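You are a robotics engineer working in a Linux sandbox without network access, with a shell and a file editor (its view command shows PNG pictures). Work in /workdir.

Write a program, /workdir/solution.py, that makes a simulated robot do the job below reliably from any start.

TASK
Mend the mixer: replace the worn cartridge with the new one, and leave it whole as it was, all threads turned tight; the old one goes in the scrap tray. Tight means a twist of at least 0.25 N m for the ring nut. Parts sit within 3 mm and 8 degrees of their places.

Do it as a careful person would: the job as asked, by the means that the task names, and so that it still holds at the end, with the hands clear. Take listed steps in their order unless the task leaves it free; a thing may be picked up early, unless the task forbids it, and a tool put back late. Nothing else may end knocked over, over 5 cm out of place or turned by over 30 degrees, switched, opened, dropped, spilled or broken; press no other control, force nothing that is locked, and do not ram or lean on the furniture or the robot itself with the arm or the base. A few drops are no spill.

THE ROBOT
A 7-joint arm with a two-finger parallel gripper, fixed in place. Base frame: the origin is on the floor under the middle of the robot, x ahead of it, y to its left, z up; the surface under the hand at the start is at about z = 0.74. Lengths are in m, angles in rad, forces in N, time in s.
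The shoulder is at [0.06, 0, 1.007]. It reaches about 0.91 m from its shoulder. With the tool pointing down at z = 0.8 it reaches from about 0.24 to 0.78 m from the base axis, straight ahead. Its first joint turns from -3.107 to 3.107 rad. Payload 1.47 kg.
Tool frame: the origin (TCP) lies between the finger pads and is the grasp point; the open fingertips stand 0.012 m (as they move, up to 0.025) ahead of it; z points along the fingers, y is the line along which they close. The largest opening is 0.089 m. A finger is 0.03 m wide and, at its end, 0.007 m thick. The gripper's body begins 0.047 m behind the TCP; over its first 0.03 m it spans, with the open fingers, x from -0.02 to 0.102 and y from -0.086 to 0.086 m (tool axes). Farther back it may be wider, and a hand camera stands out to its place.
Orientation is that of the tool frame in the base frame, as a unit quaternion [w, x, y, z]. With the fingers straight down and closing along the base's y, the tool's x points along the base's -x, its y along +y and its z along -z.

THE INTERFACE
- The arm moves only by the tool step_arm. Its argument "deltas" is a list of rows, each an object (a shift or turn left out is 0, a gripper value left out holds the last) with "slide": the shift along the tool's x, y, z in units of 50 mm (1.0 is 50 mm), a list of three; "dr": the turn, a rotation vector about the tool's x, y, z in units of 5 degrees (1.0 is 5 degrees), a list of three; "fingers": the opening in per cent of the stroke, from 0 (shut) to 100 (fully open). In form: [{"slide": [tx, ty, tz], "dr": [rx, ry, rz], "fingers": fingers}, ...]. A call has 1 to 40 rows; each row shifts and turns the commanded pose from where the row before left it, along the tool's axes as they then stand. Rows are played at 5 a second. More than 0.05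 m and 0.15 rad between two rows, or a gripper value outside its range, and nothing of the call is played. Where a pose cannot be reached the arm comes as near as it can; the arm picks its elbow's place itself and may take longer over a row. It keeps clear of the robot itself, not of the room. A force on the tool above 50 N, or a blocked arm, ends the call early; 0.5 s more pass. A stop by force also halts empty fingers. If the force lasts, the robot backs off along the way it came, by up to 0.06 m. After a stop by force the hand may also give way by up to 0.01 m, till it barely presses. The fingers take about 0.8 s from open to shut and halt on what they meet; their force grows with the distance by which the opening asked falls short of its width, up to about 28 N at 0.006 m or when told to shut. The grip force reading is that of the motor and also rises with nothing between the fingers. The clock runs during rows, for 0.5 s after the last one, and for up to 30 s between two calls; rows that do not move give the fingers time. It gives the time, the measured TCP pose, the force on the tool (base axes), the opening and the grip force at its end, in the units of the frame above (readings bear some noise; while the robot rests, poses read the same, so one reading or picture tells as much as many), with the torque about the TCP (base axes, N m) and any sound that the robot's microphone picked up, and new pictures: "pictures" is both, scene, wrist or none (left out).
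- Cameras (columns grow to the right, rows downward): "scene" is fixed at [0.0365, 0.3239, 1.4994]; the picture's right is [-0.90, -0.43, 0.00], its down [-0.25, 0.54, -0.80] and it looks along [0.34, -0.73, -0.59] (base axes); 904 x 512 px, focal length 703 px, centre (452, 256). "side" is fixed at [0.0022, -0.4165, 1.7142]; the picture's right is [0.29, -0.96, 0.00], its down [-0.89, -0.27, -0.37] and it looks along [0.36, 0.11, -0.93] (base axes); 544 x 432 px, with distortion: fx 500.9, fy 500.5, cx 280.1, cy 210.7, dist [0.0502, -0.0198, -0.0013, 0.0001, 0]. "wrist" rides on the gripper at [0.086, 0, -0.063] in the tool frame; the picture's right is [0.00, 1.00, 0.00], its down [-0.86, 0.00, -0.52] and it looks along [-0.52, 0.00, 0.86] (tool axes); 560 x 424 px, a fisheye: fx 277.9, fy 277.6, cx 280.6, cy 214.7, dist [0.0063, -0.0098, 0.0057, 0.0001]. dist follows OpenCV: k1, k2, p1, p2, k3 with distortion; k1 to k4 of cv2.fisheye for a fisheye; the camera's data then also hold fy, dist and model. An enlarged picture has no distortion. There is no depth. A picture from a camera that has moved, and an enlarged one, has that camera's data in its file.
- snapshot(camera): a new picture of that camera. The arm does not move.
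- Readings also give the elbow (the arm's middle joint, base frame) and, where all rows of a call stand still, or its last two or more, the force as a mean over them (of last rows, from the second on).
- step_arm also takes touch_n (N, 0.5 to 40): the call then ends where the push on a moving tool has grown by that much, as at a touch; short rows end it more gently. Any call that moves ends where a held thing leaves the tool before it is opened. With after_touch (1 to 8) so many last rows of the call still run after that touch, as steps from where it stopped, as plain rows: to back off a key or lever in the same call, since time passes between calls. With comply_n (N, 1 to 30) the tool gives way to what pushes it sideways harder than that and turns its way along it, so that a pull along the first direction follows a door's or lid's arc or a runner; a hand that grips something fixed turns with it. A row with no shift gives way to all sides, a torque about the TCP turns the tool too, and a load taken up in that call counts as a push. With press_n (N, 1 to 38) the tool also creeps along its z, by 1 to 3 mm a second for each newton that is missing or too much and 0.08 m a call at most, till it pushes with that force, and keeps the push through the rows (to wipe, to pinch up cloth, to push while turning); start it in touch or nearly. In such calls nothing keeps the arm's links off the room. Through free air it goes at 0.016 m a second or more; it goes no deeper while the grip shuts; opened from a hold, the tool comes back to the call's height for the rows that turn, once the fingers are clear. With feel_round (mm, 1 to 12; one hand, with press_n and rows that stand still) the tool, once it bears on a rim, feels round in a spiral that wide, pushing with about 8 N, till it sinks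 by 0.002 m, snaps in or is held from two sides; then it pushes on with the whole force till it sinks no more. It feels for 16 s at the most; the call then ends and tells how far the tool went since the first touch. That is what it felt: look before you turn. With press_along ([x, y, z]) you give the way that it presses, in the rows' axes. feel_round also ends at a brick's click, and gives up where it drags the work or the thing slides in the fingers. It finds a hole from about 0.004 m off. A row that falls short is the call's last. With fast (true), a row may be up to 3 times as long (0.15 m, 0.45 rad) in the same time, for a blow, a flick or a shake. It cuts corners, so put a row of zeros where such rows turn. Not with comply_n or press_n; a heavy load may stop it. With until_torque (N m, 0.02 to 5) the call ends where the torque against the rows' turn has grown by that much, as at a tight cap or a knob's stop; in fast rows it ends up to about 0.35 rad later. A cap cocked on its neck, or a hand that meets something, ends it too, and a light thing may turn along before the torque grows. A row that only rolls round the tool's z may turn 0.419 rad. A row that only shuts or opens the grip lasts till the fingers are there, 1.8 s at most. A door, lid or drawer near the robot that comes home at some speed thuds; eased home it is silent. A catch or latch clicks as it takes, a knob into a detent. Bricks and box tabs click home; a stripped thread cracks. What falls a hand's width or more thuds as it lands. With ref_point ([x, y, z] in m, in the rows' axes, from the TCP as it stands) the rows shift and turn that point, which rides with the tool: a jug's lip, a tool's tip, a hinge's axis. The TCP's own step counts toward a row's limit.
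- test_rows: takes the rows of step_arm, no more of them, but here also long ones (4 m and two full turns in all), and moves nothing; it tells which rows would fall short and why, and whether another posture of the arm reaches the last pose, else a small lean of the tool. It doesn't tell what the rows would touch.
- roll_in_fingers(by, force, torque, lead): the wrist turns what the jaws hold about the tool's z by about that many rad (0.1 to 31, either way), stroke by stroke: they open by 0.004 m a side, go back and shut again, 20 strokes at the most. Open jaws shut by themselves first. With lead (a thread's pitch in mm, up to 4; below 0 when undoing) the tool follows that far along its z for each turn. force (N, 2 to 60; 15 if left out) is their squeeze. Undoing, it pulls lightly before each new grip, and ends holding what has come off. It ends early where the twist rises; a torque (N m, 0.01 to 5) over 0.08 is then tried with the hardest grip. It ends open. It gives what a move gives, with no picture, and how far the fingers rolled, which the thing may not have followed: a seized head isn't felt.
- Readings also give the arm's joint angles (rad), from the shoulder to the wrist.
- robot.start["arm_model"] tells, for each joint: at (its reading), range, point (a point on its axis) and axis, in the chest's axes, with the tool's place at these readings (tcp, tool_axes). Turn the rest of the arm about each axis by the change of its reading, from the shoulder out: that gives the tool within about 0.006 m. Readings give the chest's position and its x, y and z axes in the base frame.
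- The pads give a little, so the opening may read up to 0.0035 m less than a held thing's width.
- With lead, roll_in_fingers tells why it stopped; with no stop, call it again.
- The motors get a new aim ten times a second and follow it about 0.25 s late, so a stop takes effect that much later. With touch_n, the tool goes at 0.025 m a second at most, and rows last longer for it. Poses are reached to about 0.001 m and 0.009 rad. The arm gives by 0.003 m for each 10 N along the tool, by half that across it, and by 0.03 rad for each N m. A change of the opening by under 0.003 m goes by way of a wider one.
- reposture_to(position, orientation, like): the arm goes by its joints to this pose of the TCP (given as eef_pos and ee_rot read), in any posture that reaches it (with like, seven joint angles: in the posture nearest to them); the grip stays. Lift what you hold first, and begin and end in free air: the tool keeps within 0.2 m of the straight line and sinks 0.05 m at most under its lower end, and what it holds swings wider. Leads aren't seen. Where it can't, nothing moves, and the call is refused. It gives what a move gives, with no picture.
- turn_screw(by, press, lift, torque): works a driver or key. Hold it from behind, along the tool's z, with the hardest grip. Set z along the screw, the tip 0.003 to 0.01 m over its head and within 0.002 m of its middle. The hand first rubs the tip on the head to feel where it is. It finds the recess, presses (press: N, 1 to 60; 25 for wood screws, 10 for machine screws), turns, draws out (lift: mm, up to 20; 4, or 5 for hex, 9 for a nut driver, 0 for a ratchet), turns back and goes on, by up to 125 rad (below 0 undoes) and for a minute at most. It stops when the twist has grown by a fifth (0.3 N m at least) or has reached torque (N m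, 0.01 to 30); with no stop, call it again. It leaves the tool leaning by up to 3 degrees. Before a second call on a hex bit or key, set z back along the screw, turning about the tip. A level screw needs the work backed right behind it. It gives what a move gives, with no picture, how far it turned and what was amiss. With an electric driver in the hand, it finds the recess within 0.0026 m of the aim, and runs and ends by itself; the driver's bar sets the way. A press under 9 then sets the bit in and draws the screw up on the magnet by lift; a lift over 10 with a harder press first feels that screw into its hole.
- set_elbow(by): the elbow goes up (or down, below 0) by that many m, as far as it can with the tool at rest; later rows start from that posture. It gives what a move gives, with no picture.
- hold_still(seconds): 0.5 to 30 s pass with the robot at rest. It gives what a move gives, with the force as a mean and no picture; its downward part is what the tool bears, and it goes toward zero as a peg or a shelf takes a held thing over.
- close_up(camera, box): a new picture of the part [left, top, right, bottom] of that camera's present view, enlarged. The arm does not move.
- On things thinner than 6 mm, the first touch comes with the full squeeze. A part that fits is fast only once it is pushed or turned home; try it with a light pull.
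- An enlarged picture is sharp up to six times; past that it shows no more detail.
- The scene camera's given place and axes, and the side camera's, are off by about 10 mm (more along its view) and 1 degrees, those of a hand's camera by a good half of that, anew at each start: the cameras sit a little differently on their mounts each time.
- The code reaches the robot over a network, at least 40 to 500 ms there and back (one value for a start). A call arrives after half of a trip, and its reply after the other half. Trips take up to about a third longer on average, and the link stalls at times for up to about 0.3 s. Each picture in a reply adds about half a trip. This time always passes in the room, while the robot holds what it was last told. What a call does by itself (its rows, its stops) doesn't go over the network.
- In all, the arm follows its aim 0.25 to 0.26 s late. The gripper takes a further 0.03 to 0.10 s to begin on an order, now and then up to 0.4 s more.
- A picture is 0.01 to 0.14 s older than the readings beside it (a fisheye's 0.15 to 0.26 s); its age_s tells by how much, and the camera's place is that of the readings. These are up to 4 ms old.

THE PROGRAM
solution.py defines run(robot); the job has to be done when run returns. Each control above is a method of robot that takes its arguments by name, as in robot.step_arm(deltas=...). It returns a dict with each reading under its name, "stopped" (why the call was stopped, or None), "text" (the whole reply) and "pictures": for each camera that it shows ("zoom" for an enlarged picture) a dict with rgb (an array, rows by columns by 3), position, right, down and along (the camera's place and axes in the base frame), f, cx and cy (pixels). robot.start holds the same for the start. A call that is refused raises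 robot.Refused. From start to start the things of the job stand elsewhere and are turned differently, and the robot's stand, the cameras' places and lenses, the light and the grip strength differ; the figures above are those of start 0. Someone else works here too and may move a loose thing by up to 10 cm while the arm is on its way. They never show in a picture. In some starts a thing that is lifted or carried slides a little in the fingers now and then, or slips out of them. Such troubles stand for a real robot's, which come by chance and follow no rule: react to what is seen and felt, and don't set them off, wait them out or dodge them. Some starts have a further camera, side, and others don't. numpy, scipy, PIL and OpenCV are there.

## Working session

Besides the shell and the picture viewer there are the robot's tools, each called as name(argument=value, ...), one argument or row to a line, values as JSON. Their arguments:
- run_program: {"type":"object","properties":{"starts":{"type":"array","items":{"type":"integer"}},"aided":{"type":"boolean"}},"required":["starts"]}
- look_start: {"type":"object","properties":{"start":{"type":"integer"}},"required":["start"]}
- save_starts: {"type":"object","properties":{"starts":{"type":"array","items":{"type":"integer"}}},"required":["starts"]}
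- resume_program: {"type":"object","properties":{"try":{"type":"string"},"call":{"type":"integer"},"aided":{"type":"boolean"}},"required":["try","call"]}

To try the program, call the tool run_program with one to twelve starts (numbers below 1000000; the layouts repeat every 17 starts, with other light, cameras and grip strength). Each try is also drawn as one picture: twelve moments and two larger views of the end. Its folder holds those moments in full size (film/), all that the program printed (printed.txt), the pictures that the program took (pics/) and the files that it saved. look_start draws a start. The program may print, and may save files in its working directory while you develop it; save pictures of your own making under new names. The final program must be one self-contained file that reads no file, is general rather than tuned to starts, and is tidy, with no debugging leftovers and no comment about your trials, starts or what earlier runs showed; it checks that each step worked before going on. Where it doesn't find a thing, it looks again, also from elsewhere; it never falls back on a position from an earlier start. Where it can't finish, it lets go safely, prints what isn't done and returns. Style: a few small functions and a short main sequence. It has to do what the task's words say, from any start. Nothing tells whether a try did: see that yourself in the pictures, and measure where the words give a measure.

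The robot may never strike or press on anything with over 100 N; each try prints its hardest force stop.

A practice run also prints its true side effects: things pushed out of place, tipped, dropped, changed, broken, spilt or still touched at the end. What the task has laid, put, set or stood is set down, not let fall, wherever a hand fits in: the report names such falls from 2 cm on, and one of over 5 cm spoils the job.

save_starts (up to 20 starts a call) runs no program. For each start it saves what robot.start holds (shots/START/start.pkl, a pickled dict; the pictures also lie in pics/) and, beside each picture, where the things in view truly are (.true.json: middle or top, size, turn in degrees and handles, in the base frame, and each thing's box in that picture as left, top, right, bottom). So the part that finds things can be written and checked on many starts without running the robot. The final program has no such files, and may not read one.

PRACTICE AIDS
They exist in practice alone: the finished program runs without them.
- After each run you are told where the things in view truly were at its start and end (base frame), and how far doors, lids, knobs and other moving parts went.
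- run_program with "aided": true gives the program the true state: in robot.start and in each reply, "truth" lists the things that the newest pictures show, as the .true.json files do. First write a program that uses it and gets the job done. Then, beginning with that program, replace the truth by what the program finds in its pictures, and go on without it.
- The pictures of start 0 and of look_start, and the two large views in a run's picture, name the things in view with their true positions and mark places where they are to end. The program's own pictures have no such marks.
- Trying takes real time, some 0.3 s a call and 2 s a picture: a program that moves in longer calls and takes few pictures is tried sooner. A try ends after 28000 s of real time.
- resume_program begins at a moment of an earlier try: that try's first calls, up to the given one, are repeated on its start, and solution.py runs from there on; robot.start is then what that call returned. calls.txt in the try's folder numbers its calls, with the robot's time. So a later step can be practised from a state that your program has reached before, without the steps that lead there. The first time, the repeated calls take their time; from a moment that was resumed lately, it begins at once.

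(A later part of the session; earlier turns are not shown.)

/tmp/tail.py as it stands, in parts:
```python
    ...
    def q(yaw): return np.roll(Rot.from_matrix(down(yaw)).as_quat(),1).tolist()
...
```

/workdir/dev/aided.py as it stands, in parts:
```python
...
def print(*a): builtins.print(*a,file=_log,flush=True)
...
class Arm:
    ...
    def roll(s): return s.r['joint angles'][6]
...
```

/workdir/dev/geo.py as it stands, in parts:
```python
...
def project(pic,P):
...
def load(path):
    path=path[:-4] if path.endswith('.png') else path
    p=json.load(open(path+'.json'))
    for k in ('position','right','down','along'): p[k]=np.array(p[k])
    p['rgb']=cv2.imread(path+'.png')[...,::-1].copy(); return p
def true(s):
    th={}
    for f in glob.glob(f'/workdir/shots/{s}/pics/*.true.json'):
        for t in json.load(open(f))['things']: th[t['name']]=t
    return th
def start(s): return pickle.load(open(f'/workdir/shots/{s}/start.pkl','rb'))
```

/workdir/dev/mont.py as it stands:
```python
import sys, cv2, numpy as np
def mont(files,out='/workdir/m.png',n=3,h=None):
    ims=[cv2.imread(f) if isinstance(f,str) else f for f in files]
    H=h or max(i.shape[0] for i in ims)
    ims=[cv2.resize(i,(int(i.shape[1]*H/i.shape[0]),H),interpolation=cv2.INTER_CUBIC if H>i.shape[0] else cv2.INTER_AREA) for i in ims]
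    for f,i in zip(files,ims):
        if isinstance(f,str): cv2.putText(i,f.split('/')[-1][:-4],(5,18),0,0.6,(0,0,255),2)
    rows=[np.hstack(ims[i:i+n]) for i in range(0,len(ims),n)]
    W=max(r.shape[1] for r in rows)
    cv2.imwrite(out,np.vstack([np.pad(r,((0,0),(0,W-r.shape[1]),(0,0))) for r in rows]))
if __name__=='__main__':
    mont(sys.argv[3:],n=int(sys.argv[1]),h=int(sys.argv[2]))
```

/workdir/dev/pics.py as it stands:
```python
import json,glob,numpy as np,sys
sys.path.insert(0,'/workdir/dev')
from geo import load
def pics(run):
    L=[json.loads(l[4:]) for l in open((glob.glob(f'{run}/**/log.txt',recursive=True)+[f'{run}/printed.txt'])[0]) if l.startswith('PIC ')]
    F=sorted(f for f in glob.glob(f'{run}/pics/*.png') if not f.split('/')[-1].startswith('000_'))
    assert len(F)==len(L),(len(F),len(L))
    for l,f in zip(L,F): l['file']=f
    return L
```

```bash
mkdir -p /workdir/src && cd /workdir && cat > src/a_head.py <<'EOF'
"""Replace the cartridge of a mixer tap.

Handle, dome and ring nut come off and are parked on the mat, the worn cartridge goes
into the scrap tray, the new one goes in, and the parts go back on in reverse order.
Lengths are in m and angles in rad; a yaw is the heading of a thing's (or the tool's) x.
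"""
from collections import namedtuple

import cv2
import numpy as np
from scipy.optimize import least_squares
from scipy.spatial.transform import Rotation

UP = np.array([0.0, 0.0, 1.0])


class Failed(Exception):
    """A step of the job could not be done."""


def wrap(angle):
    return (angle + np.pi) % (2 * np.pi) - np.pi


def heading(yaw):
    return np.array([np.cos(yaw), np.sin(yaw), 0.0])


def turn(vector):
    return Rotation.from_rotvec(vector).as_matrix()


def apart(a, b):
    """Distance on the table's plane."""
    return np.linalg.norm((np.asarray(a) - b)[..., :2], axis=-1)


EOF
cat > dev/vis0.py <<'EOF'
import sys; sys.path.insert(0,'/workdir/dev')
exec(open('/workdir/src/a_head.py').read())
from pics import *
import json,glob
np.set_printoptions(precision=2,suppress=True,linewidth=200)
def white_of(rgb):
    p=rgb[::3,::3].reshape(-1,3).astype(float); p=p[p.max(1)<250]; m=p.min(1)
    return np.median(p[m>=np.percentile(m,80)],0)
import geo
def runs(): return sorted(glob.glob('/workdir/runs/01[45]_*'))
def pose(l): return np.array(l['pos']),Rotation.from_quat(np.roll(l['quat'],-1)).as_matrix()
def fixed(pic,l,fix):
    p,R=pose(l); T=R@turn(fix[3:])@R.T
    return dict(pic,position=pic['position']+R@fix[:3],**{k:T@pic[k] for k in('right','down','along')})
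def blob(pic,P,sign):
    u,v=geo.project(pic,P); L=np.log(cv2.GaussianBlur(pic['rgb'].astype(np.float32),(0,0),1.5)+8); w=sign*(L[...,0]-L[...,2])
    px=pic['f']/np.linalg.norm(P-pic['position'])*0.00175
    d=cv2.GaussianBlur(w,(0,0),px*0.7)-cv2.GaussianBlur(w,(0,0),px*1.5)
    Y,X=np.mgrid[:w.shape[0],:w.shape[1]]; d[np.hypot(X-u,Y-v)>px*7.5]=-9
    y,x=np.unravel_index(d.argmax(),d.shape); m=(np.hypot(X-x,Y-y)<px*1.6)*np.clip(w-(w[y,x]+np.median(w[np.hypot(X-x,Y-y)<px*2.5]))/2,0,None); m=m>0
    return np.array([X[m].mean(),Y[m].mean()])+0.5,np.sqrt(m.sum()/np.pi)/px*1.75
if __name__=='__main__':
  out={}
  for r in runs():
    L=pics(r); t=L[0]['truth']['dome cover']; M=np.array([*t['centre'][:2],0.887]); Y=np.radians(t['yaw']); V=heading(Y+np.pi/2)
    obs=[]
    for l in L:
        if l['tag']=='calib' or (l['tag']=='hover mixer handle' and l['n']<40):
            pic=load(l['file']); a,ra=blob(pic,M,1); b,rb=blob(pic,M,-1); obs.append((pic,l,a,b))
    def res(x):
        C=M+x[6:9]; D=x[9]*heading(Y+np.pi/2+x[10]); o=[]
        for pic,l,a,b in obs:
            f=fixed(pic,l,x[:6]); s=np.linalg.norm(C-pic['position'])/pic['f']*1000
            o+=[*(geo.project(f,C+D)-a)*s,*(geo.project(f,C-D)-b)*s]
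        return np.r_[o,x[:3]/0.005*0.1,x[3:6]/0.01*0.1]
    x=least_squares(res,[0]*9+[0.004,0],loss='soft_l1',f_scale=0.3,x_scale=0.001).x
    print(r[-8:],'cam',x[:3]*1000,np.degrees(x[3:6]),'M',x[6:9]*1000,'half %.2f yaw %.1f'%(x[9]*1000,np.degrees(x[10])),'rms %.2f max %.2f'%(res(x)[:-6].std(),abs(res(x)[:-6]).max()),'r %.2f %.2f'%(ra,rb))
    out[r]=x[:6].tolist()
  json.dump(out,open('/workdir/dev/fix.json','w'))
EOF
python3 dev/vis0.py
```

```text
4_start0 cam [ 0.57 -1.35 -0.32] [ 0.54  0.05 -0.68] M [ 0.04 -0.03  0.89] half 3.99 yaw 0.4 rms 0.07 max 0.22 r 1.62 1.51
4_start3 cam [-4.49  6.84 -6.03] [ 0.12 -0.49  0.4 ] M [ 0.24 -0.03  1.3 ] half 3.92 yaw -0.3 rms 0.15 max 0.43 r 1.61 1.47
start103 cam [-3.16 -0.76  2.91] [-0.42  0.03 -0.1 ] M [ 0.25 -0.57  0.41] half 3.97 yaw 0.0 rms 0.09 max 0.19 r 1.63 1.53
start106 cam [ 4.82  0.95 -6.22] [-0.22  1.09  0.02] M [-0.61 -0.    0.72] half 3.96 yaw -0.0 rms 0.07 max 0.20 r 1.47 1.39
start109 cam [-5.43  2.58  1.62] [ 0.08 -0.52  0.21] M [ 0.69  0.36 -0.29] half 4.01 yaw 0.2 rms 0.06 max 0.17 r 1.66 1.55
start112 cam [-0.53  2.36  1.39] [ 0.17  0.09 -0.08] M [-0.34 -0.05  0.74] half 3.99 yaw -0.3 rms 0.07 max 0.14 r 1.59 1.50
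start115 cam [-4.32  4.09  3.02] [ 0.46  0.49 -0.09] M [ 0.3  -0.97 -0.02] half 4.02 yaw -0.2 rms 0.09 max 0.22 r 1.72 1.63
start118 cam [-3.03 -0.1  -1.23] [1.53 1.03 0.41] M [-0.55  0.74  1.25] half 3.97 yaw -0.1 rms 0.10 max 0.28 r 1.54 1.41
```

```bash
cd /workdir && cat > dev/col2.py <<'EOF'
from vis0 import *
FIX=json.load(open('/workdir/dev/fix.json'))
def where(l,name):
    t=l['truth'][name]; yaw=np.radians(t['yaw']); p=np.array([*t['centre'][:2],t['foot_top_z'][0]])
    if 'handle' in name: p-=0.036*heading(yaw)
    return p,yaw
def ring(c,r,z,a0=0,span=np.pi): return np.array([c+r*heading(a0+a)+UP*z for a in np.linspace(-span,span,40)])
def opp(x):
    L=np.log(x+0.03); return np.stack([L[...,0]-L[...,2],L[...,1]-(L[...,0]+L[...,2])/2,L.mean(-1)],-1)
MAT=np.array([0.42,0.51,0.56])
if __name__=='__main__':
  S={}
  print(opp(MAT))
  for r in runs():
    L=pics(r); fix=np.array(FIX[r]); M,Y=where(L[0],'dome cover'); M[2]=0.74
    f=fixed(load(L[0]['file']),L[0],fix); uv=geo.project(f,np.r_[ring(M,0.09,0),ring(M,0.12,0)]).astype(int); uv=uv[(uv>=0).all(1)&(uv[:,1]<424)]
    white=np.median(f['rgb'][uv[:,1],uv[:,0]],0)/MAT
    def take(k,l,P):
        f=fixed(load(l['file']),l,fix); uv=geo.project(f,P).astype(int); uv=uv[(uv>=0).all(1)&(uv[:,1]<f['rgb'].shape[0])&(uv[:,0]<560)]
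        if len(uv): S.setdefault(k,[]).append(opp(cv2.GaussianBlur(f['rgb'],(0,0),1)[uv[:,1],uv[:,0]]/white))
    for l in L:
        tag=l['tag']; ty=np.arctan2(*pose(l)[1][1::-1,0])
        if tag=='calib':
            take('red dot',l,ring(M+0.004*heading(Y+np.pi/2),0.0006,0.1476)); take('blue dot',l,ring(M-0.004*heading(Y+np.pi/2),0.0006,0.1476)); take('hub',l,ring(M,0.009,0.147))
            take('wood',l,ring(M,0.035,0.012,ty,0.4))
        if tag=='first':
            take('tray',l,ring(np.array(l['truth']['scrap']['top']),0.03,0)); take('mat',l,ring(M,0.12,0,Y+np.pi*0.8,0.9))
            take('slate',l,np.array([M-0.215*heading(Y)+v*heading(Y+np.pi/2) for v in np.linspace(-0.1,0.1,30)])); take('table',l,np.array([M-0.197*heading(Y)+v*heading(Y+np.pi/2) for v in np.linspace(-0.1,0.1,30)]))
        if tag.split()[0] in('hover','left'):
            n=tag.split(' ',1)[1]; p,y=where(l,n)
            if n=='ring nut': take('brass',l,ring(p,0.0185,0.017)); take('nut side',l,ring(p,0.024,0.008,ty,0.7)); take('hole',l,ring(p,0.006,0.017))
            if n=='dome cover' and p[2]<0.8: take('chrome',l,ring(p,0.0175,0.028)); take('dome hole',l,ring(p,0.009,0.029)); take('shadow',l,ring(p,0.034,0,ty,1.5))
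            if n=='new cartridge': take('blue',l,ring(p,0.0175,0.02,ty,1)); take('blue top',l,ring(p,0.0145,0.04,ty,1)); take('white',l,ring(p,0.009,0.057,ty,1.5)); take('white side',l,ring(p,0.012,0.048,ty,1))
            if n=='worn cartridge' and p[2]<0.78: take('brown',l,ring(p,0.0175,0.02,ty,1)); take('tan',l,ring(p,0.009,0.057,ty,1.5))
  for k,v in S.items():
    v=np.concatenate(v); q=np.percentile(v,[5,50,95],axis=0); print('%-10s warm'%k,q[:,0],'green',q[:,1],'light',q[:,2])
EOF
cd dev && python3 col2.py
```

```text
[-0.27  0.05 -0.65]
tray       warm [0.55 0.73 0.86] green [-0.39 -0.35 -0.26] light [-0.86 -0.72 -0.55]
mat        warm [-0.33 -0.29 -0.26] green [0.04 0.05 0.07] light [-0.73 -0.64 -0.56]
slate      warm [-0.19 -0.14 -0.09] green [-0.05 -0.03 -0.01] light [-0.96 -0.86 -0.73]
table      warm [-0.06  0.05  0.09] green [-0.    0.01  0.02] light [-0.26 -0.02  0.05]
red dot    warm [0.53 1.04 1.24] green [-0.53 -0.46 -0.26] light [-0.85 -0.69 -0.21]
blue dot   warm [-1.11 -0.85 -0.37] green [-0.18 -0.16 -0.11] light [-0.74 -0.57 -0.09]
hub        warm [-0.04  0.02  0.07] green [-0.02 -0.    0.01] light [-0.58 -0.03  0.39]
wood       warm [0.05 0.54 0.66] green [-0.01  0.06  0.08] light [-1.17 -0.35 -0.13]
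chrome     warm [-0.05  0.02  0.06] green [-0.02 -0.01  0.01] light [-1.23  0.03  0.41]
dome hole  warm [-0.38 -0.26 -0.06] green [-0.01  0.06  0.09] light [-2.36 -1.55 -0.82]
shadow     warm [-0.3  -0.27 -0.24] green [0.03 0.05 0.07] light [-0.95 -0.69 -0.42]
brass      warm [0.86 1.25 1.33] green [0.29 0.38 0.41] light [-0.61 -0.32  0.06]
nut side   warm [0.33 0.6  0.83] green [0.14 0.26 0.32] light [-1.51 -1.31 -1.09]
hole       warm [-0.26 -0.2  -0.11] green [-0.    0.04  0.08] light [-2.21 -1.84 -1.33]
brown      warm [0.47 0.62 0.87] green [-0.12 -0.08 -0.04] light [-1.37 -1.   -0.58]
tan        warm [0.44 0.47 0.52] green [0.09 0.1  0.11] light [-0.54 -0.26 -0.09]
blue       warm [-1.16 -0.95 -0.67] green [-0.07 -0.01  0.02] light [-1.05 -0.83 -0.5 ]
blue top   warm [-1.06 -0.86  0.01] green [-0.11 -0.07 -0.01] light [-1.6  -0.61  0.02]
white      warm [-0.01  0.03  0.06] green [-0.01 -0.    0.01] light [-0.15  0.18  0.3 ]
white side warm [-0.08 -0.    0.06] green [-0.02 -0.01 -0.  ] light [-0.16  0.02  0.29]
```

```bash
cd /workdir && cat > src/b_vision.py <<'EOF'
# ---------------------------------------------------------------- pictures

ANY = (-9, 9)
COLOURS = {  # bounds on the logarithms of red / blue, green / the other two, and brightness
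    "mat": ((-0.46, -0.16), (0.005, 0.13), (-1.5, -0.2)),
    "wood": ((0.28, 0.95), (-0.16, 0.19), ANY),
    "brass": ((0.7, 9), (0.2, 9), (-1.0, 9)),
    "red": ((0.25, 9), (-9, -0.17), ANY),
    "blue": ((-9, -0.45), (-9, 0.06), ANY),
    "silver": ((-0.13, 0.2), (-0.06, 0.06), (-0.6, 9)),
}
SOFTNESS = (0.025, 0.01, 0.08)
MAT_RGB = np.array([0.42, 0.51, 0.56])  # as a share of white

# An outline is a level box with rounded corners (a circle by default) that has the colour
# inside, or with sign -1 outside. A pattern is a thing's outlines, the width of the cells
# in which it is sought, and the turn after which it looks the same (0 if it is round).
Outline = namedtuple("Outline", "colour height radius box offset sign", defaults=((0, 0), (0, 0), 1))
Pattern = namedtuple("Pattern", "outlines cell period least_score")
Found = namedtuple("Found", "score place yaw")

DOT_HEIGHT = 0.0276
DOTS = Pattern([Outline("red", DOT_HEIGHT, 0.0017, offset=(0, 0.004)),
                Outline("blue", DOT_HEIGHT, 0.0017, offset=(0, -0.004))], 0.0008, 2 * np.pi, 0.2)
DOME_TOP = Pattern([Outline("silver", 0.029, 0.0135, sign=-1),
                    Outline("mat", 0.018, 0.0275, sign=-1)], 0.0012, 0, 0.25)
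NUT_TOP = Pattern([Outline("brass", 0.017, 0.013, sign=-1), Outline("brass", 0.017, 0.024)], 0.0012, 0, 0.3)
NEW_BODY = Pattern([Outline("blue", 0.002, 0.0175), Outline("silver", 0.040, 0.012),
                    Outline("silver", 0.057, 0.012)], 0.0012, 0, 0.2)
WORN_BODY = Pattern([Outline("wood", 0.002, 0.0175), Outline("wood", 0.040, 0.0175)], 0.0012, 0, 0.2)
TRAY_RIM = Pattern([Outline("red", 0.028, 0.01, box=(0.035, 0.045))], 0.002, np.pi, 0.3)


def grid(centre, half, cell):
    """A level square of points round a centre; its rows go along y, its columns along x."""
    n = int(np.ceil(half / cell))
    x, y = np.meshgrid(*[np.arange(-n, n + 1) * cell] * 2)
    return centre + np.dstack([x, y, np.zeros_like(x)])


def project(camera, points):
    """The pixels at which a camera shows points of the base frame."""
    x, y, z = ((points - camera["position"]) @ camera[axis] for axis in ("right", "down", "along"))
    k = camera.get("dist")
    if camera.get("model") == "fisheye":
        r = np.hypot(x, y) + 1e-9
        angle = np.arctan2(r, z)
        scale = angle * np.polyval([*k[3::-1], 1], angle ** 2) / r
    else:
        scale = 1 / np.maximum(z, 1e-3)
        if k is not None:
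            scale = scale * np.polyval([k[1], k[0], 1], np.minimum((x * x + y * y) * scale ** 2, 1))
    return np.stack([camera["cx"] + camera["f"] * x * scale,
                     camera["cy"] + camera.get("fy", camera["f"]) * y * scale], -1)


def resample(camera, image, points):
    """An image's values at a 2-d array of points; NaN where they lie outside of it."""
    pixels = (project(camera, points) - 0.5).astype(np.float32)
    return cv2.remap(image, pixels, None, cv2.INTER_LINEAR, borderValue=(np.nan,) * 3)


def brightest_white(rgb):
    """The colour of the picture's brightest fifth, which is taken to be white."""
    pixels = rgb[::3, ::3].reshape(-1, 3).astype(float)
    pixels = pixels[pixels.max(1) < 250]
    level = pixels.min(1)
    return np.median(pixels[level >= np.percentile(level, 80)], 0)


class View:
    """A picture with its colours balanced."""

    def __init__(self, camera, white=None):
        self.camera = camera
        self.rgb = cv2.GaussianBlur(camera["rgb"].astype(np.float32), (0, 0), 0.8)
        white = brightest_white(camera["rgb"]) if white is None else white
        r, g, b = np.log(self.rgb / white + 0.03).astype(np.float32).transpose(2, 0, 1)
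        self.tones = np.dstack([r - b, g - (r + b) / 2, (r + g + b) / 3])

    def shows(self, colour, points):
        """How well each point has a colour, from 0 to 1; 0 outside the picture."""
        tones = resample(self.camera, self.tones, points)
        low, high = np.array(COLOURS[colour]).T
        inside = np.minimum(tones - low, high - tones) / SOFTNESS
        return np.nan_to_num(0.5 + 0.5 * np.tanh(inside.min(-1) / 2)).astype(np.float32)

    def match(self, pattern, near, reach, cell, yaws):
        """The best fit of a pattern whose foot stands level with near and within reach of it."""
        soft = 1.5 * cell
        size = max(np.hypot(*o.box) + np.hypot(*o.offset) + o.radius for o in pattern.outlines) + 3 * soft
        places, patch = grid(near, reach, cell), grid(np.zeros(3), size, cell)
        half = (len(places) + len(patch) - 2.5) / 2 * cell
        plans = [self.shows(o.colour, grid(near + o.height * UP, half, cell)) for o in pattern.outlines]
        best = Found(0, near, 0)
        for yaw in yaws:
            local = (patch @ turn(yaw * UP))[..., :2]
            fits = [cv2.matchTemplate(plan, edge_filter(o, local, soft), cv2.TM_CCORR)
                    for o, plan in zip(pattern.outlines, plans)]
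            scores = np.prod(np.maximum(fits, 0), 0) ** (1 / len(fits))
            if scores.max() > best.score:
                best = Found(scores.max(), places.reshape(-1, 3)[scores.argmax()], yaw)
        return best

    def find(self, pattern, near, reach):
        """Where a pattern is, sought first roughly and then finely; None if it is not there."""
        cell, steps = pattern.cell, 24
        yaws = np.arange(steps) * pattern.period / steps if pattern.period else [0]
        rough = self.match(pattern, near, reach, cell, yaws)
        yaws = rough.yaw + np.linspace(-1, 1, 41) * pattern.period / steps if pattern.period else [0]
        fine = self.match(pattern, rough.place, 2 * cell, cell / 5, yaws)
        return fine._replace(score=rough.score) if rough.score > pattern.least_score else None


def box_distance(points, half):
    """Signed distance of 2-d points from the edge of a box round the origin."""
    beyond = np.abs(points) - half
    return np.linalg.norm(np.maximum(beyond, 0), axis=-1) + np.minimum(beyond.max(-1), 0)


def edge_filter(outline, points, soft):
    """Weights that give the mean just inside an outline less the mean just outside it."""
    depth = outline.sign * (outline.radius - box_distance(points - outline.offset, outline.box)) / soft
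    weights = depth * np.exp(-depth ** 2 / 2)
    inner, outer = np.maximum(weights, 0), np.maximum(-weights, 0)
    return (inner / inner.sum() - outer / outer.sum()).astype(np.float32)


def cartridge_yaw(view, foot):
    """The heading of the two white marks on the new cartridge's shoulder; None if none shows."""
    angles = np.radians(np.arange(360))
    ring = np.array([[foot + r * heading(a) + 0.040 * UP for a in angles] for r in (0.0140, 0.0148, 0.0156)])
    blue = view.shows("blue", ring).mean(0)
    blue = np.mean([np.roll(blue, shift) for shift in range(-4, 5)], 0)
    marks = np.maximum(np.minimum(np.roll(blue, 12), np.roll(blue, -12)) - blue, 0).reshape(2, 180).sum(0)
    weights = marks * (np.abs(wrap(2 * (angles[:180] - angles[marks.argmax()]))) < 0.3)
    return np.angle(weights @ np.exp(2j * angles[:180])) / 2 if marks.max() > 0.2 else None


EOF
cat > dev/ev.py <<'EOF'
from col2 import *
import time
exec(open('/workdir/src/b_vision.py').read())
PAT={'mixer handle':DOTS,'dome cover':DOME_TOP,'ring nut':NUT_TOP,'new cartridge':NEW_BODY,'worn cartridge':WORN_BODY}
def setup(r):
    L=pics(r); fix=np.array(FIX[r]); M,Y=where(L[0],'dome cover'); M[2]=0.74
    f=fixed(load(L[0]['file']),L[0],fix); uv=geo.project(f,np.r_[ring(M,0.09,0),ring(M,0.12,0)]).astype(int); uv=uv[(uv>=0).all(1)&(uv[:,1]<424)]
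    white=np.median(f['rgb'][uv[:,1],uv[:,0]],0)/MAT
    return L,M,Y,lambda l:View(fixed(load(l['file']),l,fix),white)
if __name__=='__main__':
  R={}
  for r in runs():
    L,M,Y,view=setup(r)
    for l in L:
        k=l['tag'].split()[0]
        if k not in('hover','left','search'): continue
        n=l['tag'].split(' ',1)[1]; p,y=where(l,n)
        if p[2]>0.75 or l['truth'][n]['tilt']>3: continue
        v=view(l); t0=time.time(); f=v.find(PAT[n]._replace(least_score=0),p+[0.004,-0.003,0],0.1 if k=='search' else 0.02)
        if f is None: print('none',l['file']); continue
        e=pose(l)[1].T@(f.place-p)*1000; ey=np.degrees(wrap(f.yaw-y)) if 'handle' in n else 0
        if n=='new cartridge':
            cy=cartridge_yaw(v,f.place); ey=np.degrees(wrap(2*(cy-y))/2) if cy is not None else 99
        R.setdefault((n,'search' if k=='search' else 'near'),[]).append([f.score,e[0],e[1],ey,time.time()-t0])
        if abs(e).max()>2.5 or abs(ey)>3: print(l['file'][14:],l['tag'],'%.2f'%f.score,e,'%.1f'%ey)
  for k,v in sorted(R.items()):
    v=np.array(v); print(k,len(v),'score',np.percentile(v[:,0],[0,50]),'med',np.median(v[:,1:4],0),'mad',np.median(abs(v[:,1:4]-np.median(v[:,1:4],0)),0)*1.48,'t %.2f'%v[:,4].mean())
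EOF
cd dev && python3 ev.py
```

```text
014_start0/pics/050_zoom.png left mixer handle 0.11 [-0.25 -0.41 -0.  ] -5.3
014_start0/pics/076_zoom.png left dome cover 0.73 [-3.85  0.13 -0.01] 0.0
014_start0/pics/303_wrist.png search mixer handle 0.68 [-0.36 -1.6   0.  ] -5.3
014_start0/pics/306_zoom.png hover mixer handle 0.09 [-0.24 -0.42 -0.  ] -5.3
014_start3/pics/075_zoom.png left dome cover 0.73 [-3.06 -0.08  0.  ] 0.0
014_start3/pics/302_wrist.png search mixer handle 0.72 [-0.33 -1.64 -0.  ] -6.5
014_start3/pics/305_zoom.png hover mixer handle 0.33 [-0.29 -0.13  0.  ] -3.5
015_start103/pics/076_zoom.png left dome cover 0.74 [-3.26  0.06  0.01] 0.0
015_start103/pics/315_wrist.png search mixer handle 0.31 [-0.32 -0.36 -0.  ] 9.0
015_start103/pics/318_zoom.png hover mixer handle 0.41 [-0.84  0.52  0.  ] -5.3
015_start106/pics/323_wrist.png search mixer handle 0.46 [ 0.32 -0.84  0.  ] 9.2
015_start106/pics/326_zoom.png hover mixer handle 0.28 [-0.85  0.03  0.  ] -4.2
015_start106/pics/339_wrist.png search mixer handle 0.48 [-0.8  -0.36  0.  ] -6.2
015_start106/pics/342_zoom.png hover mixer handle 0.37 [-0.49 -0.01  0.  ] -5.5
015_start106/pics/356_wrist.png search mixer handle 0.54 [-0.16 -1.   -0.  ] 6.5
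015_start109/pics/049_zoom.png left mixer handle 0.27 [-0.16 -0.72 -0.  ] -4.2
015_start109/pics/077_zoom.png left dome cover 0.71 [-3.53 -0.68  0.  ] 0.0
015_start109/pics/148_wrist.png search new cartridge 0.31 [0.62 0.54 0.  ] 6.1
015_start112/pics/293_wrist.png search mixer handle 0.78 [-0.48  0.12 -0.  ] -5.3
015_start115/pics/293_wrist.png search mixer handle 0.52 [0.   0.92 0.  ] 7.0
015_start118/pics/048_zoom.png left mixer handle 0.11 [-1.58  1.18 -0.  ] -4.2
015_start118/pics/074_zoom.png left dome cover 0.77 [-4.57  1.19 -0.01] 0.0
('dome cover', 'near') 14 score [0.68 0.73] med [-1.66  0.07  0.  ] mad [0.93 0.26 0.  ] t 0.05
('dome cover', 'search') 6 score [0.85 0.87] med [-0.08 -1.08  0.  ] mad [0.36 0.74 0.  ] t 0.07
('mixer handle', 'near') 16 score [0.09 0.4 ] med [-0.4  -0.02 -3.13] mad [0.38 0.62 3.15] t 0.16
('mixer handle', 'search') 8 score [0.31 0.53] med [-0.32 -0.6   0.62] mad [0.24 0.83 9.8 ] t 0.23
('new cartridge', 'near') 10 score [0.48 0.56] med [-0.01 -0.81  0.37] mad [0.78 0.48 0.36] t 0.05
('new cartridge', 'search') 10 score [0.31 0.52] med [ 0.63 -1.08 -0.38] mad [0.31 0.74 1.74] t 0.07
('ring nut', 'near') 16 score [0.87 0.95] med [-0.46  0.12  0.  ] mad [0.71 0.42 0.  ] t 0.04
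('ring nut', 'search') 9 score [0.94 0.96] med [-0.32 -0.6   0.  ] mad [0.36 0.36 0.  ] t 0.06
('worn cartridge', 'near') 6 score [0.49 0.5 ] med [-1.48 -0.47  0.  ] mad [0.26 0.23 0.  ] t 0.03
```

```bash
cd /workdir/dev && cat > t1.py <<'EOF'
from ev import *
from mont import mont
ims=[]
def show(v,p,z,half,circles,col):
    P=grid(p+UP*z,half,half/150); im=np.nan_to_num(resample(v.camera,v.rgb,P)).astype(np.uint8)[...,::-1].copy(); m=(v.shows(col,P)*255).astype(np.uint8)
    m=np.dstack([m]*3)
    for i in (im,m):
        for r in circles: cv2.circle(i,(150,150),int(r/half*150),(0,0,255),1)
    ims.extend([im[:301,:301],m[:301,:301]])
for r in runs()[:8:3]:
    L,M,Y,view=setup(r)
    for l in L:
        if l['tag'] in('left dome cover',) or l['tag']=='hover dome cover' and l['n']>100 :
            show(view(l),where(l,'dome cover')[0],0.029,0.035,[0.0135,0.0275],'silver')
    for l in L:
        if l['tag']=='left mixer handle': show(view(l),where(l,'mixer handle')[0],0.0276,0.015,[0.004],'blue')
mont(ims,n=6,h=300)
EOF
python3 t1.py
```

```text
(no output)
```

View /workdir/m.png

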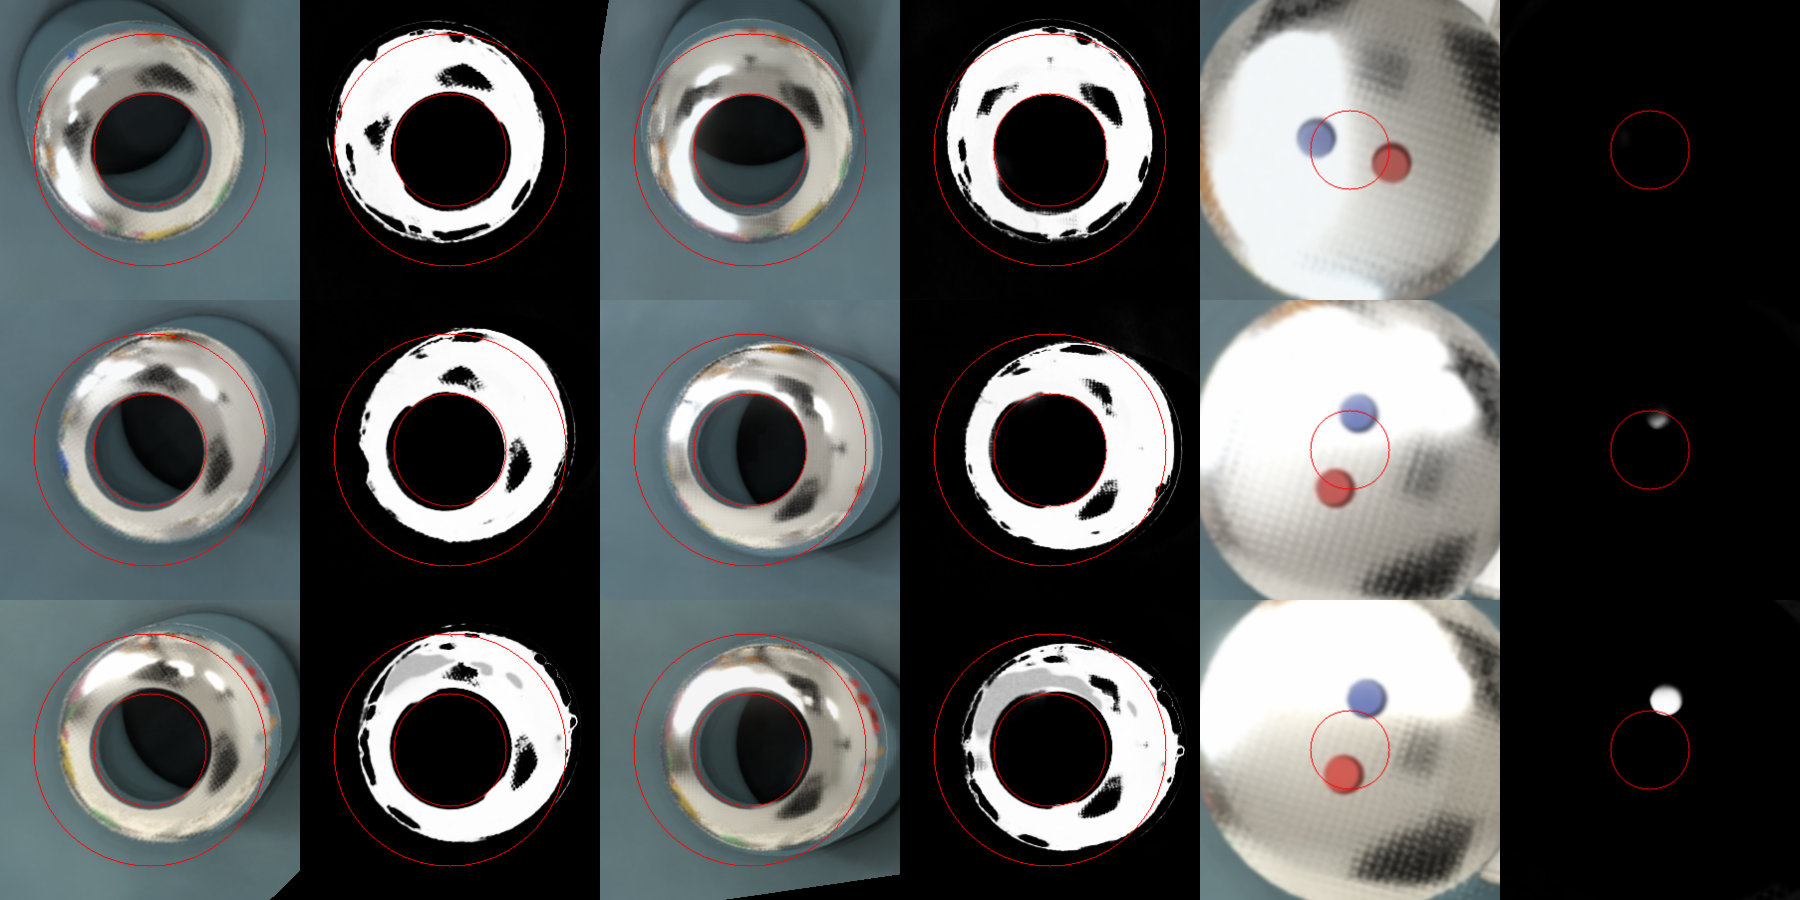

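```bash
cd /workdir && python3 - <<'EOF'
p='src/b_vision.py'; s=open(p).read()
s=s.replace('''"red": ((0.25, 9), (-9, -0.17), ANY),''','''"red": ((0.17, 9), (-9, -0.09), ANY),''')
s=s.replace('''    "silver":''','''    "indigo": ((-9, -0.15), (-9, -0.035), ANY),
    "silver":''',1)
s=s.replace('Outline("blue", DOT_HEIGHT','Outline("indigo", DOT_HEIGHT')
s=s.replace('''Outline("silver", 0.029, 0.0135, sign=-1),
                    Outline("mat", 0.018, 0.0275, sign=-1)]''','''Outline("silver", 0.0295, 0.014, sign=-1),
                    Outline("silver", 0.023, 0.0255)]''')
s=s.replace("def match(self, pattern, near, reach, cell, yaws):","def match(self, pattern, near, reach, cell, soft, yaws):").replace("        soft = 1.5 * cell\n","")
s=s.replace("self.match(pattern, near, reach, cell, yaws)","self.match(pattern, near, reach, cell, 1.5 * cell, yaws)").replace("2 * cell, cell / 5, yaws)","2 * cell, cell / 8, cell, yaws)")
open(p,'w').write(s)
EOF
cd dev && python3 ev.py
```

```text
014_start0/pics/303_wrist.png search mixer handle 0.82 [-0.7 -1.7  0. ] 6.7
014_start3/pics/302_wrist.png search mixer handle 0.81 [-0.31 -2.2  -0.  ] 10.0
015_start103/pics/315_wrist.png search mixer handle 0.84 [-1.4 -0.2 -0. ] 6.7
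015_start106/pics/323_wrist.png search mixer handle 0.82 [ 0.3 -0.9  0. ] -7.3
015_start106/pics/339_wrist.png search mixer handle 0.81 [ 0.1 -0.6  0. ] -7.0
015_start106/pics/356_wrist.png search mixer handle 0.81 [-0.2 -1.1 -0. ] -9.3
015_start112/pics/293_wrist.png search mixer handle 0.85 [ 0.2 -0.2  0. ] -6.0
('dome cover', 'near') 14 score [0.77 0.82] med [-0.11  0.32  0.  ] mad [0.44 0.28 0.  ] t 0.12
('dome cover', 'search') 6 score [0.84 0.87] med [-0.18 -0.9   0.  ] mad [0.22 1.18 0.  ] t 0.16
('mixer handle', 'near') 16 score [0.91 0.95] med [-0.23 -0.17  0.25] mad [0.38 0.74 0.19] t 0.42
('mixer handle', 'search') 8 score [0.81 0.82] med [-0.25 -0.75 -3.25] mad [0.59 0.82 7.4 ] t 0.51
('new cartridge', 'near') 10 score [0.48 0.56] med [-0.02 -0.85  0.37] mad [0.98 0.63 0.11] t 0.11
('new cartridge', 'search') 10 score [0.31 0.52] med [ 0.71 -1.28 -0.52] mad [0.35 0.72 1.31] t 0.14
('ring nut', 'near') 16 score [0.87 0.95] med [-0.47  0.08  0.  ] mad [0.7  0.52 0.  ] t 0.11
('ring nut', 'search') 9 score [0.94 0.96] med [-0.35 -0.6   0.  ] mad [0.44 0.45 0.  ] t 0.13
('worn cartridge', 'near') 6 score [0.49 0.5 ] med [-1.52 -0.26  0.  ] mad [0.24 0.16 0.  ] t 0.06
```

```bash
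cd /workdir && python3 - <<'EOF'
p='src/b_vision.py'; s=open(p).read()
s=s.replace('DOT_HEIGHT = 0.0276\n','BOARD = Pattern([Outline("wood", 0.012, 0.047), Outline("mat", 0.012, 0.052, sign=-1)], 0.008, 0, 0.2)\nDOT_HEIGHT = 0.0276\n')
s=s.replace('''    def match(self, pattern, near, reach, cell, soft, yaws):''','''    def match(self, pattern, near, reach, cell, soft, yaws, allowed):''')
s=s.replace('''        best = Found(0, near, 0)
''','''        best, mask = Found(0, near, 0), allowed(places)
''').replace("scores = np.prod(","scores = mask * np.prod(")
s=s.replace("def find(self, pattern, near, reach):","def find(self, pattern, near, reach, allowed=lambda places: 1):").replace("1.5 * cell, yaws)","1.5 * cell, yaws, allowed)").replace("cell / 8, cell, yaws)","cell / 8, cell, yaws, allowed)")
open(p,'w').write(s)
EOF
cd dev && cat > t2.py <<'EOF'
from ev import *
for s in range(17):
    S=geo.start(s); t=geo.true(s); M=np.array([*t['dome cover']['centre'][:2],0.74]); o=[]
    for cam,pic in S['pictures'].items():
        v=View(pic); P=BOARD._replace(least_score=0); c=np.array([0.06,0,0.74])
        f=v.find(P,c,0.8,lambda p:apart(p,M)<0.05); g=v.find(P,c,0.8,lambda p:(apart(p,M)>0.06)&(apart(p,c)<0.8))
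        o.append('%s %.2f e%2.0f false %.2f'%(cam,f.score if f else 0,apart(f.place,M)*1000 if f else 0,g.score if g else 0))
    print(s,' | '.join(o))
print(type(pic['position']),type(pic['right']),pic.keys())
EOF
python3 t2.py
```

```text
0 scene 0.67 e36 false 0.35 | wrist 0.63 e30 false 0.30 | side 0.47 e19 false 0.28
1 scene 0.60 e26 false 0.26 | wrist 0.54 e19 false 0.24 | side 0.54 e27 false 0.33
2 scene 0.57 e17 false 0.27 | wrist 0.45 e11 false 0.25 | side 0.60 e31 false 0.33
3 scene 0.54 e26 false 0.34 | wrist 0.53 e28 false 0.31 | side 0.48 e13 false 0.31
4 scene 0.71 e22 false 0.27 | wrist 0.50 e16 false 0.28 | side 0.41 e50 false 0.61
5 scene 0.69 e19 false 0.26 | wrist 0.60 e16 false 0.27 | side 0.44 e10 false 0.34
6 scene 0.65 e35 false 0.29 | wrist 0.57 e15 false 0.26 | side 0.48 e10 false 0.30
7 scene 0.65 e27 false 0.26 | wrist 0.69 e17 false 0.27 | side 0.50 e 9 false 0.30
8 scene 0.62 e16 false 0.16 | wrist 0.46 e12 false 0.16 | side 0.50 e 9 false 0.23
9 scene 0.56 e23 false 0.22 | wrist 0.60 e16 false 0.21 | side 0.49 e10 false 0.19
10 scene 0.57 e19 false 0.25 | wrist 0.41 e25 false 0.22 | side 0.44 e25 false 0.18
11 scene 0.71 e18 false 0.22 | wrist 0.47 e13 false 0.18 | side 0.46 e14 false 0.30
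12 scene 0.70 e15 false 0.26 | wrist 0.55 e21 false 0.28 | side 0.49 e21 false 0.36
13 scene 0.63 e 9 false 0.21 | wrist 0.47 e13 false 0.18 | side 0.48 e28 false 0.23
14 scene 0.63 e36 false 0.28 | wrist 0.49 e20 false 0.16 | side 0.56 e18 false 0.23
15 scene 0.56 e21 false 0.26 | wrist 0.55 e20 false 0.28 | side 0.51 e18 false 0.34
16 scene 0.58 e31 false 0.33 | wrist 0.49 e18 false 0.20 | side 0.52 e11 false 0.21
<class 'numpy.ndarray'> <class 'numpy.ndarray'> dict_keys(['position', 'right', 'down', 'along', 'f', 'cx', 'cy', 'fy', 'dist', 'model', 'age_s', 'rgb'])
```

```bash
cd /workdir/dev && cat > t3.py <<'EOF'
from ev import *
PAT['tray']=TRAY_RIM
R={}
for r in runs():
    L,M,Y,view=setup(r); U,V=heading(Y),heading(Y+np.pi/2)
    onmat=lambda p:((p-M)@U>-0.18)&((p-M)@U<0.235)&((p-M)@V>-0.21)&((p-M)@V<0.13)&(apart(p,M)>0.055)
    W=[l for l in L if 'wrist' in l['file'] and l['tag'].split()[0] in('survey','search')]
    for l in W[1:2]+W[3:9:1]:
        v=view(l)
        for n,P in PAT.items():
            if n=='tray': p=np.array(l['truth']['scrap']['top']); p[2]=0.74; y=np.radians(l['truth']['scrap']['yaw'])
            elif n in l['truth']: p,y=where(l,n)
            else: p=M+UP
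            P=P._replace(least_score=0); there=p[2]<0.75
            c=M+0.025*U-0.04*V
            yaws=np.arange(12)*P.period/12 if P.period else [0]
            g=v.match(P,c,0.21,P.cell,1.5*P.cell,yaws,lambda q:onmat(q)&((apart(q,p)>(0.06 if n=='tray' else 0.02))|(not there)))
            R.setdefault(n+' false',[]).append((round(float(g.score),2),l['file'][18:-10],np.round([(g.place-M)@U,(g.place-M)@V],2)))
            uv=project(v.camera,p+0.03*UP)
            if there and 30<uv[0]<530 and 30<uv[1]<250:
                f=v.find(P,p,0.01); d=np.linalg.norm(p-v.camera['position'])
                R.setdefault(n+' true',[]).append((round(float(f.score),2) if f else 0,l['file'][18:-10],round(d,2),round(apart(f.place,p)*1000,1) if f else 0,round(np.degrees(wrap(2*(f.yaw-y))/2)) if n=='tray' else ''))
for k,v in sorted(R.items()):
    v.sort(key=lambda t:t[0],reverse='false' in k); print(k,len(v),'median',v[len(v)//2][0],*[' '.join(map(str,t))+';' for t in v[:4]])
print([(t[3],t[4]) for t in R['tray true']][:20])
EOF
time python3 t3.py
```

```text
dome cover false 51 median 0.17 0.26 start109/pics/022 [-0.03  0.05]; 0.26 start112/pics/023 [-0.03  0.05]; 0.25 start0/pics/183 [-0.02  0.12]; 0.22 start0/pics/023 [-0.03  0.05];
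dome cover true 23 median 0.83 0.74 start112/pics/153 0.32 2.1 ; 0.74 start115/pics/126 0.31 0.8 ; 0.75 start103/pics/129 0.32 2.6 ; 0.76 start3/pics/128 0.32 4.3 ;
mixer handle false 51 median 0.2 0.49 start3/pics/023 [-0.06  0.08]; 0.45 start0/pics/023 [-0.07  0.08]; 0.45 start103/pics/129 [-0.04 -0.13]; 0.45 start106/pics/023 [-0.07  0.08];
mixer handle true 33 median 0.86 0.25 start0/pics/155 0.4 3.1 ; 0.47 start118/pics/051 0.33 2.8 ; 0.69 start106/pics/053 0.34 1.0 ; 0.7 start112/pics/153 0.35 1.6 ;
new cartridge false 51 median 0.06 0.2 start106/pics/187 [-0.06  0.05]; 0.2 start106/pics/203 [-0.06  0.05]; 0.15 start103/pics/206 [0.02 0.05]; 0.15 start106/pics/023 [-0.15 -0.1 ];
new cartridge true 20 median 0.53 0.3 start0/pics/130 0.33 5.2 ; 0.3 start109/pics/148 0.26 2.1 ; 0.32 start0/pics/053 0.33 4.8 ; 0.45 start115/pics/151 0.27 1.6 ;
ring nut false 51 median 0.0 0.18 start106/pics/203 [-0.06  0.05]; 0.17 start0/pics/155 [-0.02  0.08]; 0.15 start103/pics/206 [-0.    0.06]; 0.15 start106/pics/123 [ 0.09 -0.14];
ring nut true 17 median 0.93 0.32 start109/pics/123 0.31 2.6 ; 0.72 start3/pics/128 0.35 6.3 ; 0.85 start115/pics/126 0.34 0.6 ; 0.9 start0/pics/155 0.32 1.1 ;
tray false 51 median 0.16 0.3 start103/pics/190 [-0.03 -0.14]; 0.29 start103/pics/206 [-0.03 -0.14]; 0.26 start0/pics/155 [ 0.08 -0.02]; 0.26 start3/pics/153 [ 0.01 -0.09];
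tray true 20 median 0.74 0.55 start109/pics/148 0.32 1.0 0; 0.56 start109/pics/165 0.32 1.0 0; 0.57 start103/pics/129 0.31 1.0 0; 0.58 start103/pics/053 0.31 1.0 0;
worn cartridge false 51 median 0.19 0.25 start118/pics/051 [0.05 0.03]; 0.24 start0/pics/130 [0.05 0.03]; 0.24 start0/pics/155 [-0.01  0.12]; 0.24 start3/pics/053 [0.05 0.03];
worn cartridge true 7 median 0.05 0.04 start109/pics/148 0.42 8.4 ; 0.04 start109/pics/165 0.41 2.1 ; 0.04 start109/pics/183 0.4 1.2 ; 0.05 start109/pics/200 0.4 17.3 ;
[(np.float64(1.0), 0), (np.float64(1.0), 0), (np.float64(1.0), 0), (np.float64(1.0), 0), (np.float64(1.3), 0), (np.float64(0.7), 0), (np.float64(0.6), 0), (np.float64(2.1), 1), (np.float64(2.3), 0), (np.float64(9.5), 0), (np.float64(1.8), -1), (np.float64(4.3), 0), (np.float64(2.3), 0), (np.float64(3.8), -1), (np.float64(4.1), -1), (np.float64(1.3), 0), (np.float64(1.5), 0), (np.float64(0.2), 0), (np.float64(4.0), -1), (np.float64(1.1), 0)]
real	1m53.507s
user	1m46.415s
sys	0m7.529s
```

```bash
cd /workdir/dev && cat > t4.py <<'EOF'
from vis0 import *
m=geo.start(0)['arm_model']
def fk(q):
    p=np.array(m['tcp']); R=np.array(m['tool_axes']).T
    for i in range(6,-1,-1):
        T=turn(np.array(m['axis'][i])*(q[i]-m['at'][i])); c=np.array(m['point'][i]); p=c+T@(p-c); R=T@R
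    return p+[0,0,1.007],R
for a,b in (([-2.243,-0.625,1.157,2.285,0.607,1.21,0.161],[-0.892,-0.213,-0.017,2.323,-0.007,1.031,0.665]),([-1.55,-0.735,0.737,2.557,0.497,1.216,0.358],[-0.69,-0.45,0,2.55,0,1.04,0.88])):
    a,b=np.array(a),np.array(b)
    print([ (np.round((fk(a+t*(b-a))[0]-fk(a)[0])*1000).tolist()) for t in (0.25,0.5,0.75,1)])
for s in range(17):
    t=geo.true(s); M=np.array(t['dome cover']['centre']); Y=np.radians(t['dome cover']['yaw']); U,V=heading(Y),heading(Y+np.pi/2); o=[]
    for n in ('new cartridge','scrap','tap leaflet'):
        if n in t:
            p=np.array(t[n].get('centre') or t[n]['top']); o.append('%s u%.2f v%.2f r%.3f'%(n[:3],(p-M)@U,(p-M)@V,np.hypot(p[0]-0.06,p[1])))
    print(s,M[:2],'r%.2f'%np.hypot(M[0]-0.06,M[1]),*o,sep=' | ')
EOF
python3 t4.py
```

```text
[[5.0, 7.0, 42.0], [3.0, 7.0, 53.0], [2.0, 4.0, 36.0], [1.0, 0.0, -0.0]]
[[4.0, 1.0, 13.0], [7.0, -2.0, 15.0], [11.0, -6.0, 7.0], [16.0, -10.0, -9.0]]
0 | [ 0.43 -0.27] | r0.46 | new u0.01 v-0.19 r0.334 | scr u0.15 v-0.03 r0.542
1 | [0.47 0.48] | r0.63 | new u0.19 v-0.15 r0.684 | scr u0.05 v-0.14 r0.573
2 | [ 0.43 -0.27] | r0.46 | new u-0.02 v-0.13 r0.348 | scr u0.10 v-0.11 r0.448 | tap u0.04 v0.26 r0.707
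3 | [0.36 0.58] | r0.66 | new u0.19 v-0.10 r0.691 | scr u-0.01 v-0.15 r0.528
4 | [0.36 0.48] | r0.57 | new u-0.12 v-0.11 r0.416 | scr u0.19 v-0.04 r0.663
5 | [0.32 0.54] | r0.59 | new u0.11 v-0.18 r0.508 | scr u0.13 v-0.02 r0.642
6 | [ 0.43 -0.41] | r0.56 | new u-0.06 v-0.17 r0.407 | scr u0.16 v-0.12 r0.626
7 | [ 0.43 -0.36] | r0.52 | new u0.16 v-0.14 r0.581 | scr u0.13 v0.04 r0.648
8 | [0.41 0.54] | r0.64 | new u-0.05 v-0.10 r0.534 | scr u0.13 v-0.10 r0.651
9 | [ 0.43 -0.41] | r0.56 | new u0.13 v-0.20 r0.568 | scr u0.00 v-0.14 r0.482
10 | [0.41 0.48] | r0.60 | new u0.01 v-0.08 r0.550 | scr u0.18 v-0.01 r0.712
11 | [ 0.43 -0.47] | r0.60 | new u-0.10 v-0.11 r0.445 | scr u0.09 v-0.14 r0.603
12 | [ 0.43 -0.32] | r0.49 | new u0.06 v-0.19 r0.417 | scr u0.14 v-0.03 r0.573
13 | [0.27 0.58] | r0.62 | new u0.19 v-0.14 r0.594 | scr u-0.00 v-0.13 r0.494
14 | [ 0.43 -0.41] | r0.56 | new u0.11 v-0.04 r0.628 | scr u-0.07 v-0.14 r0.421
15 | [0.36 0.48] | r0.57 | new u0.17 v-0.07 r0.625 | scr u-0.04 v-0.15 r0.425
16 | [ 0.43 -0.47] | r0.60 | new u0.14 v-0.11 r0.656 | scr u-0.03 v-0.15 r0.491
```

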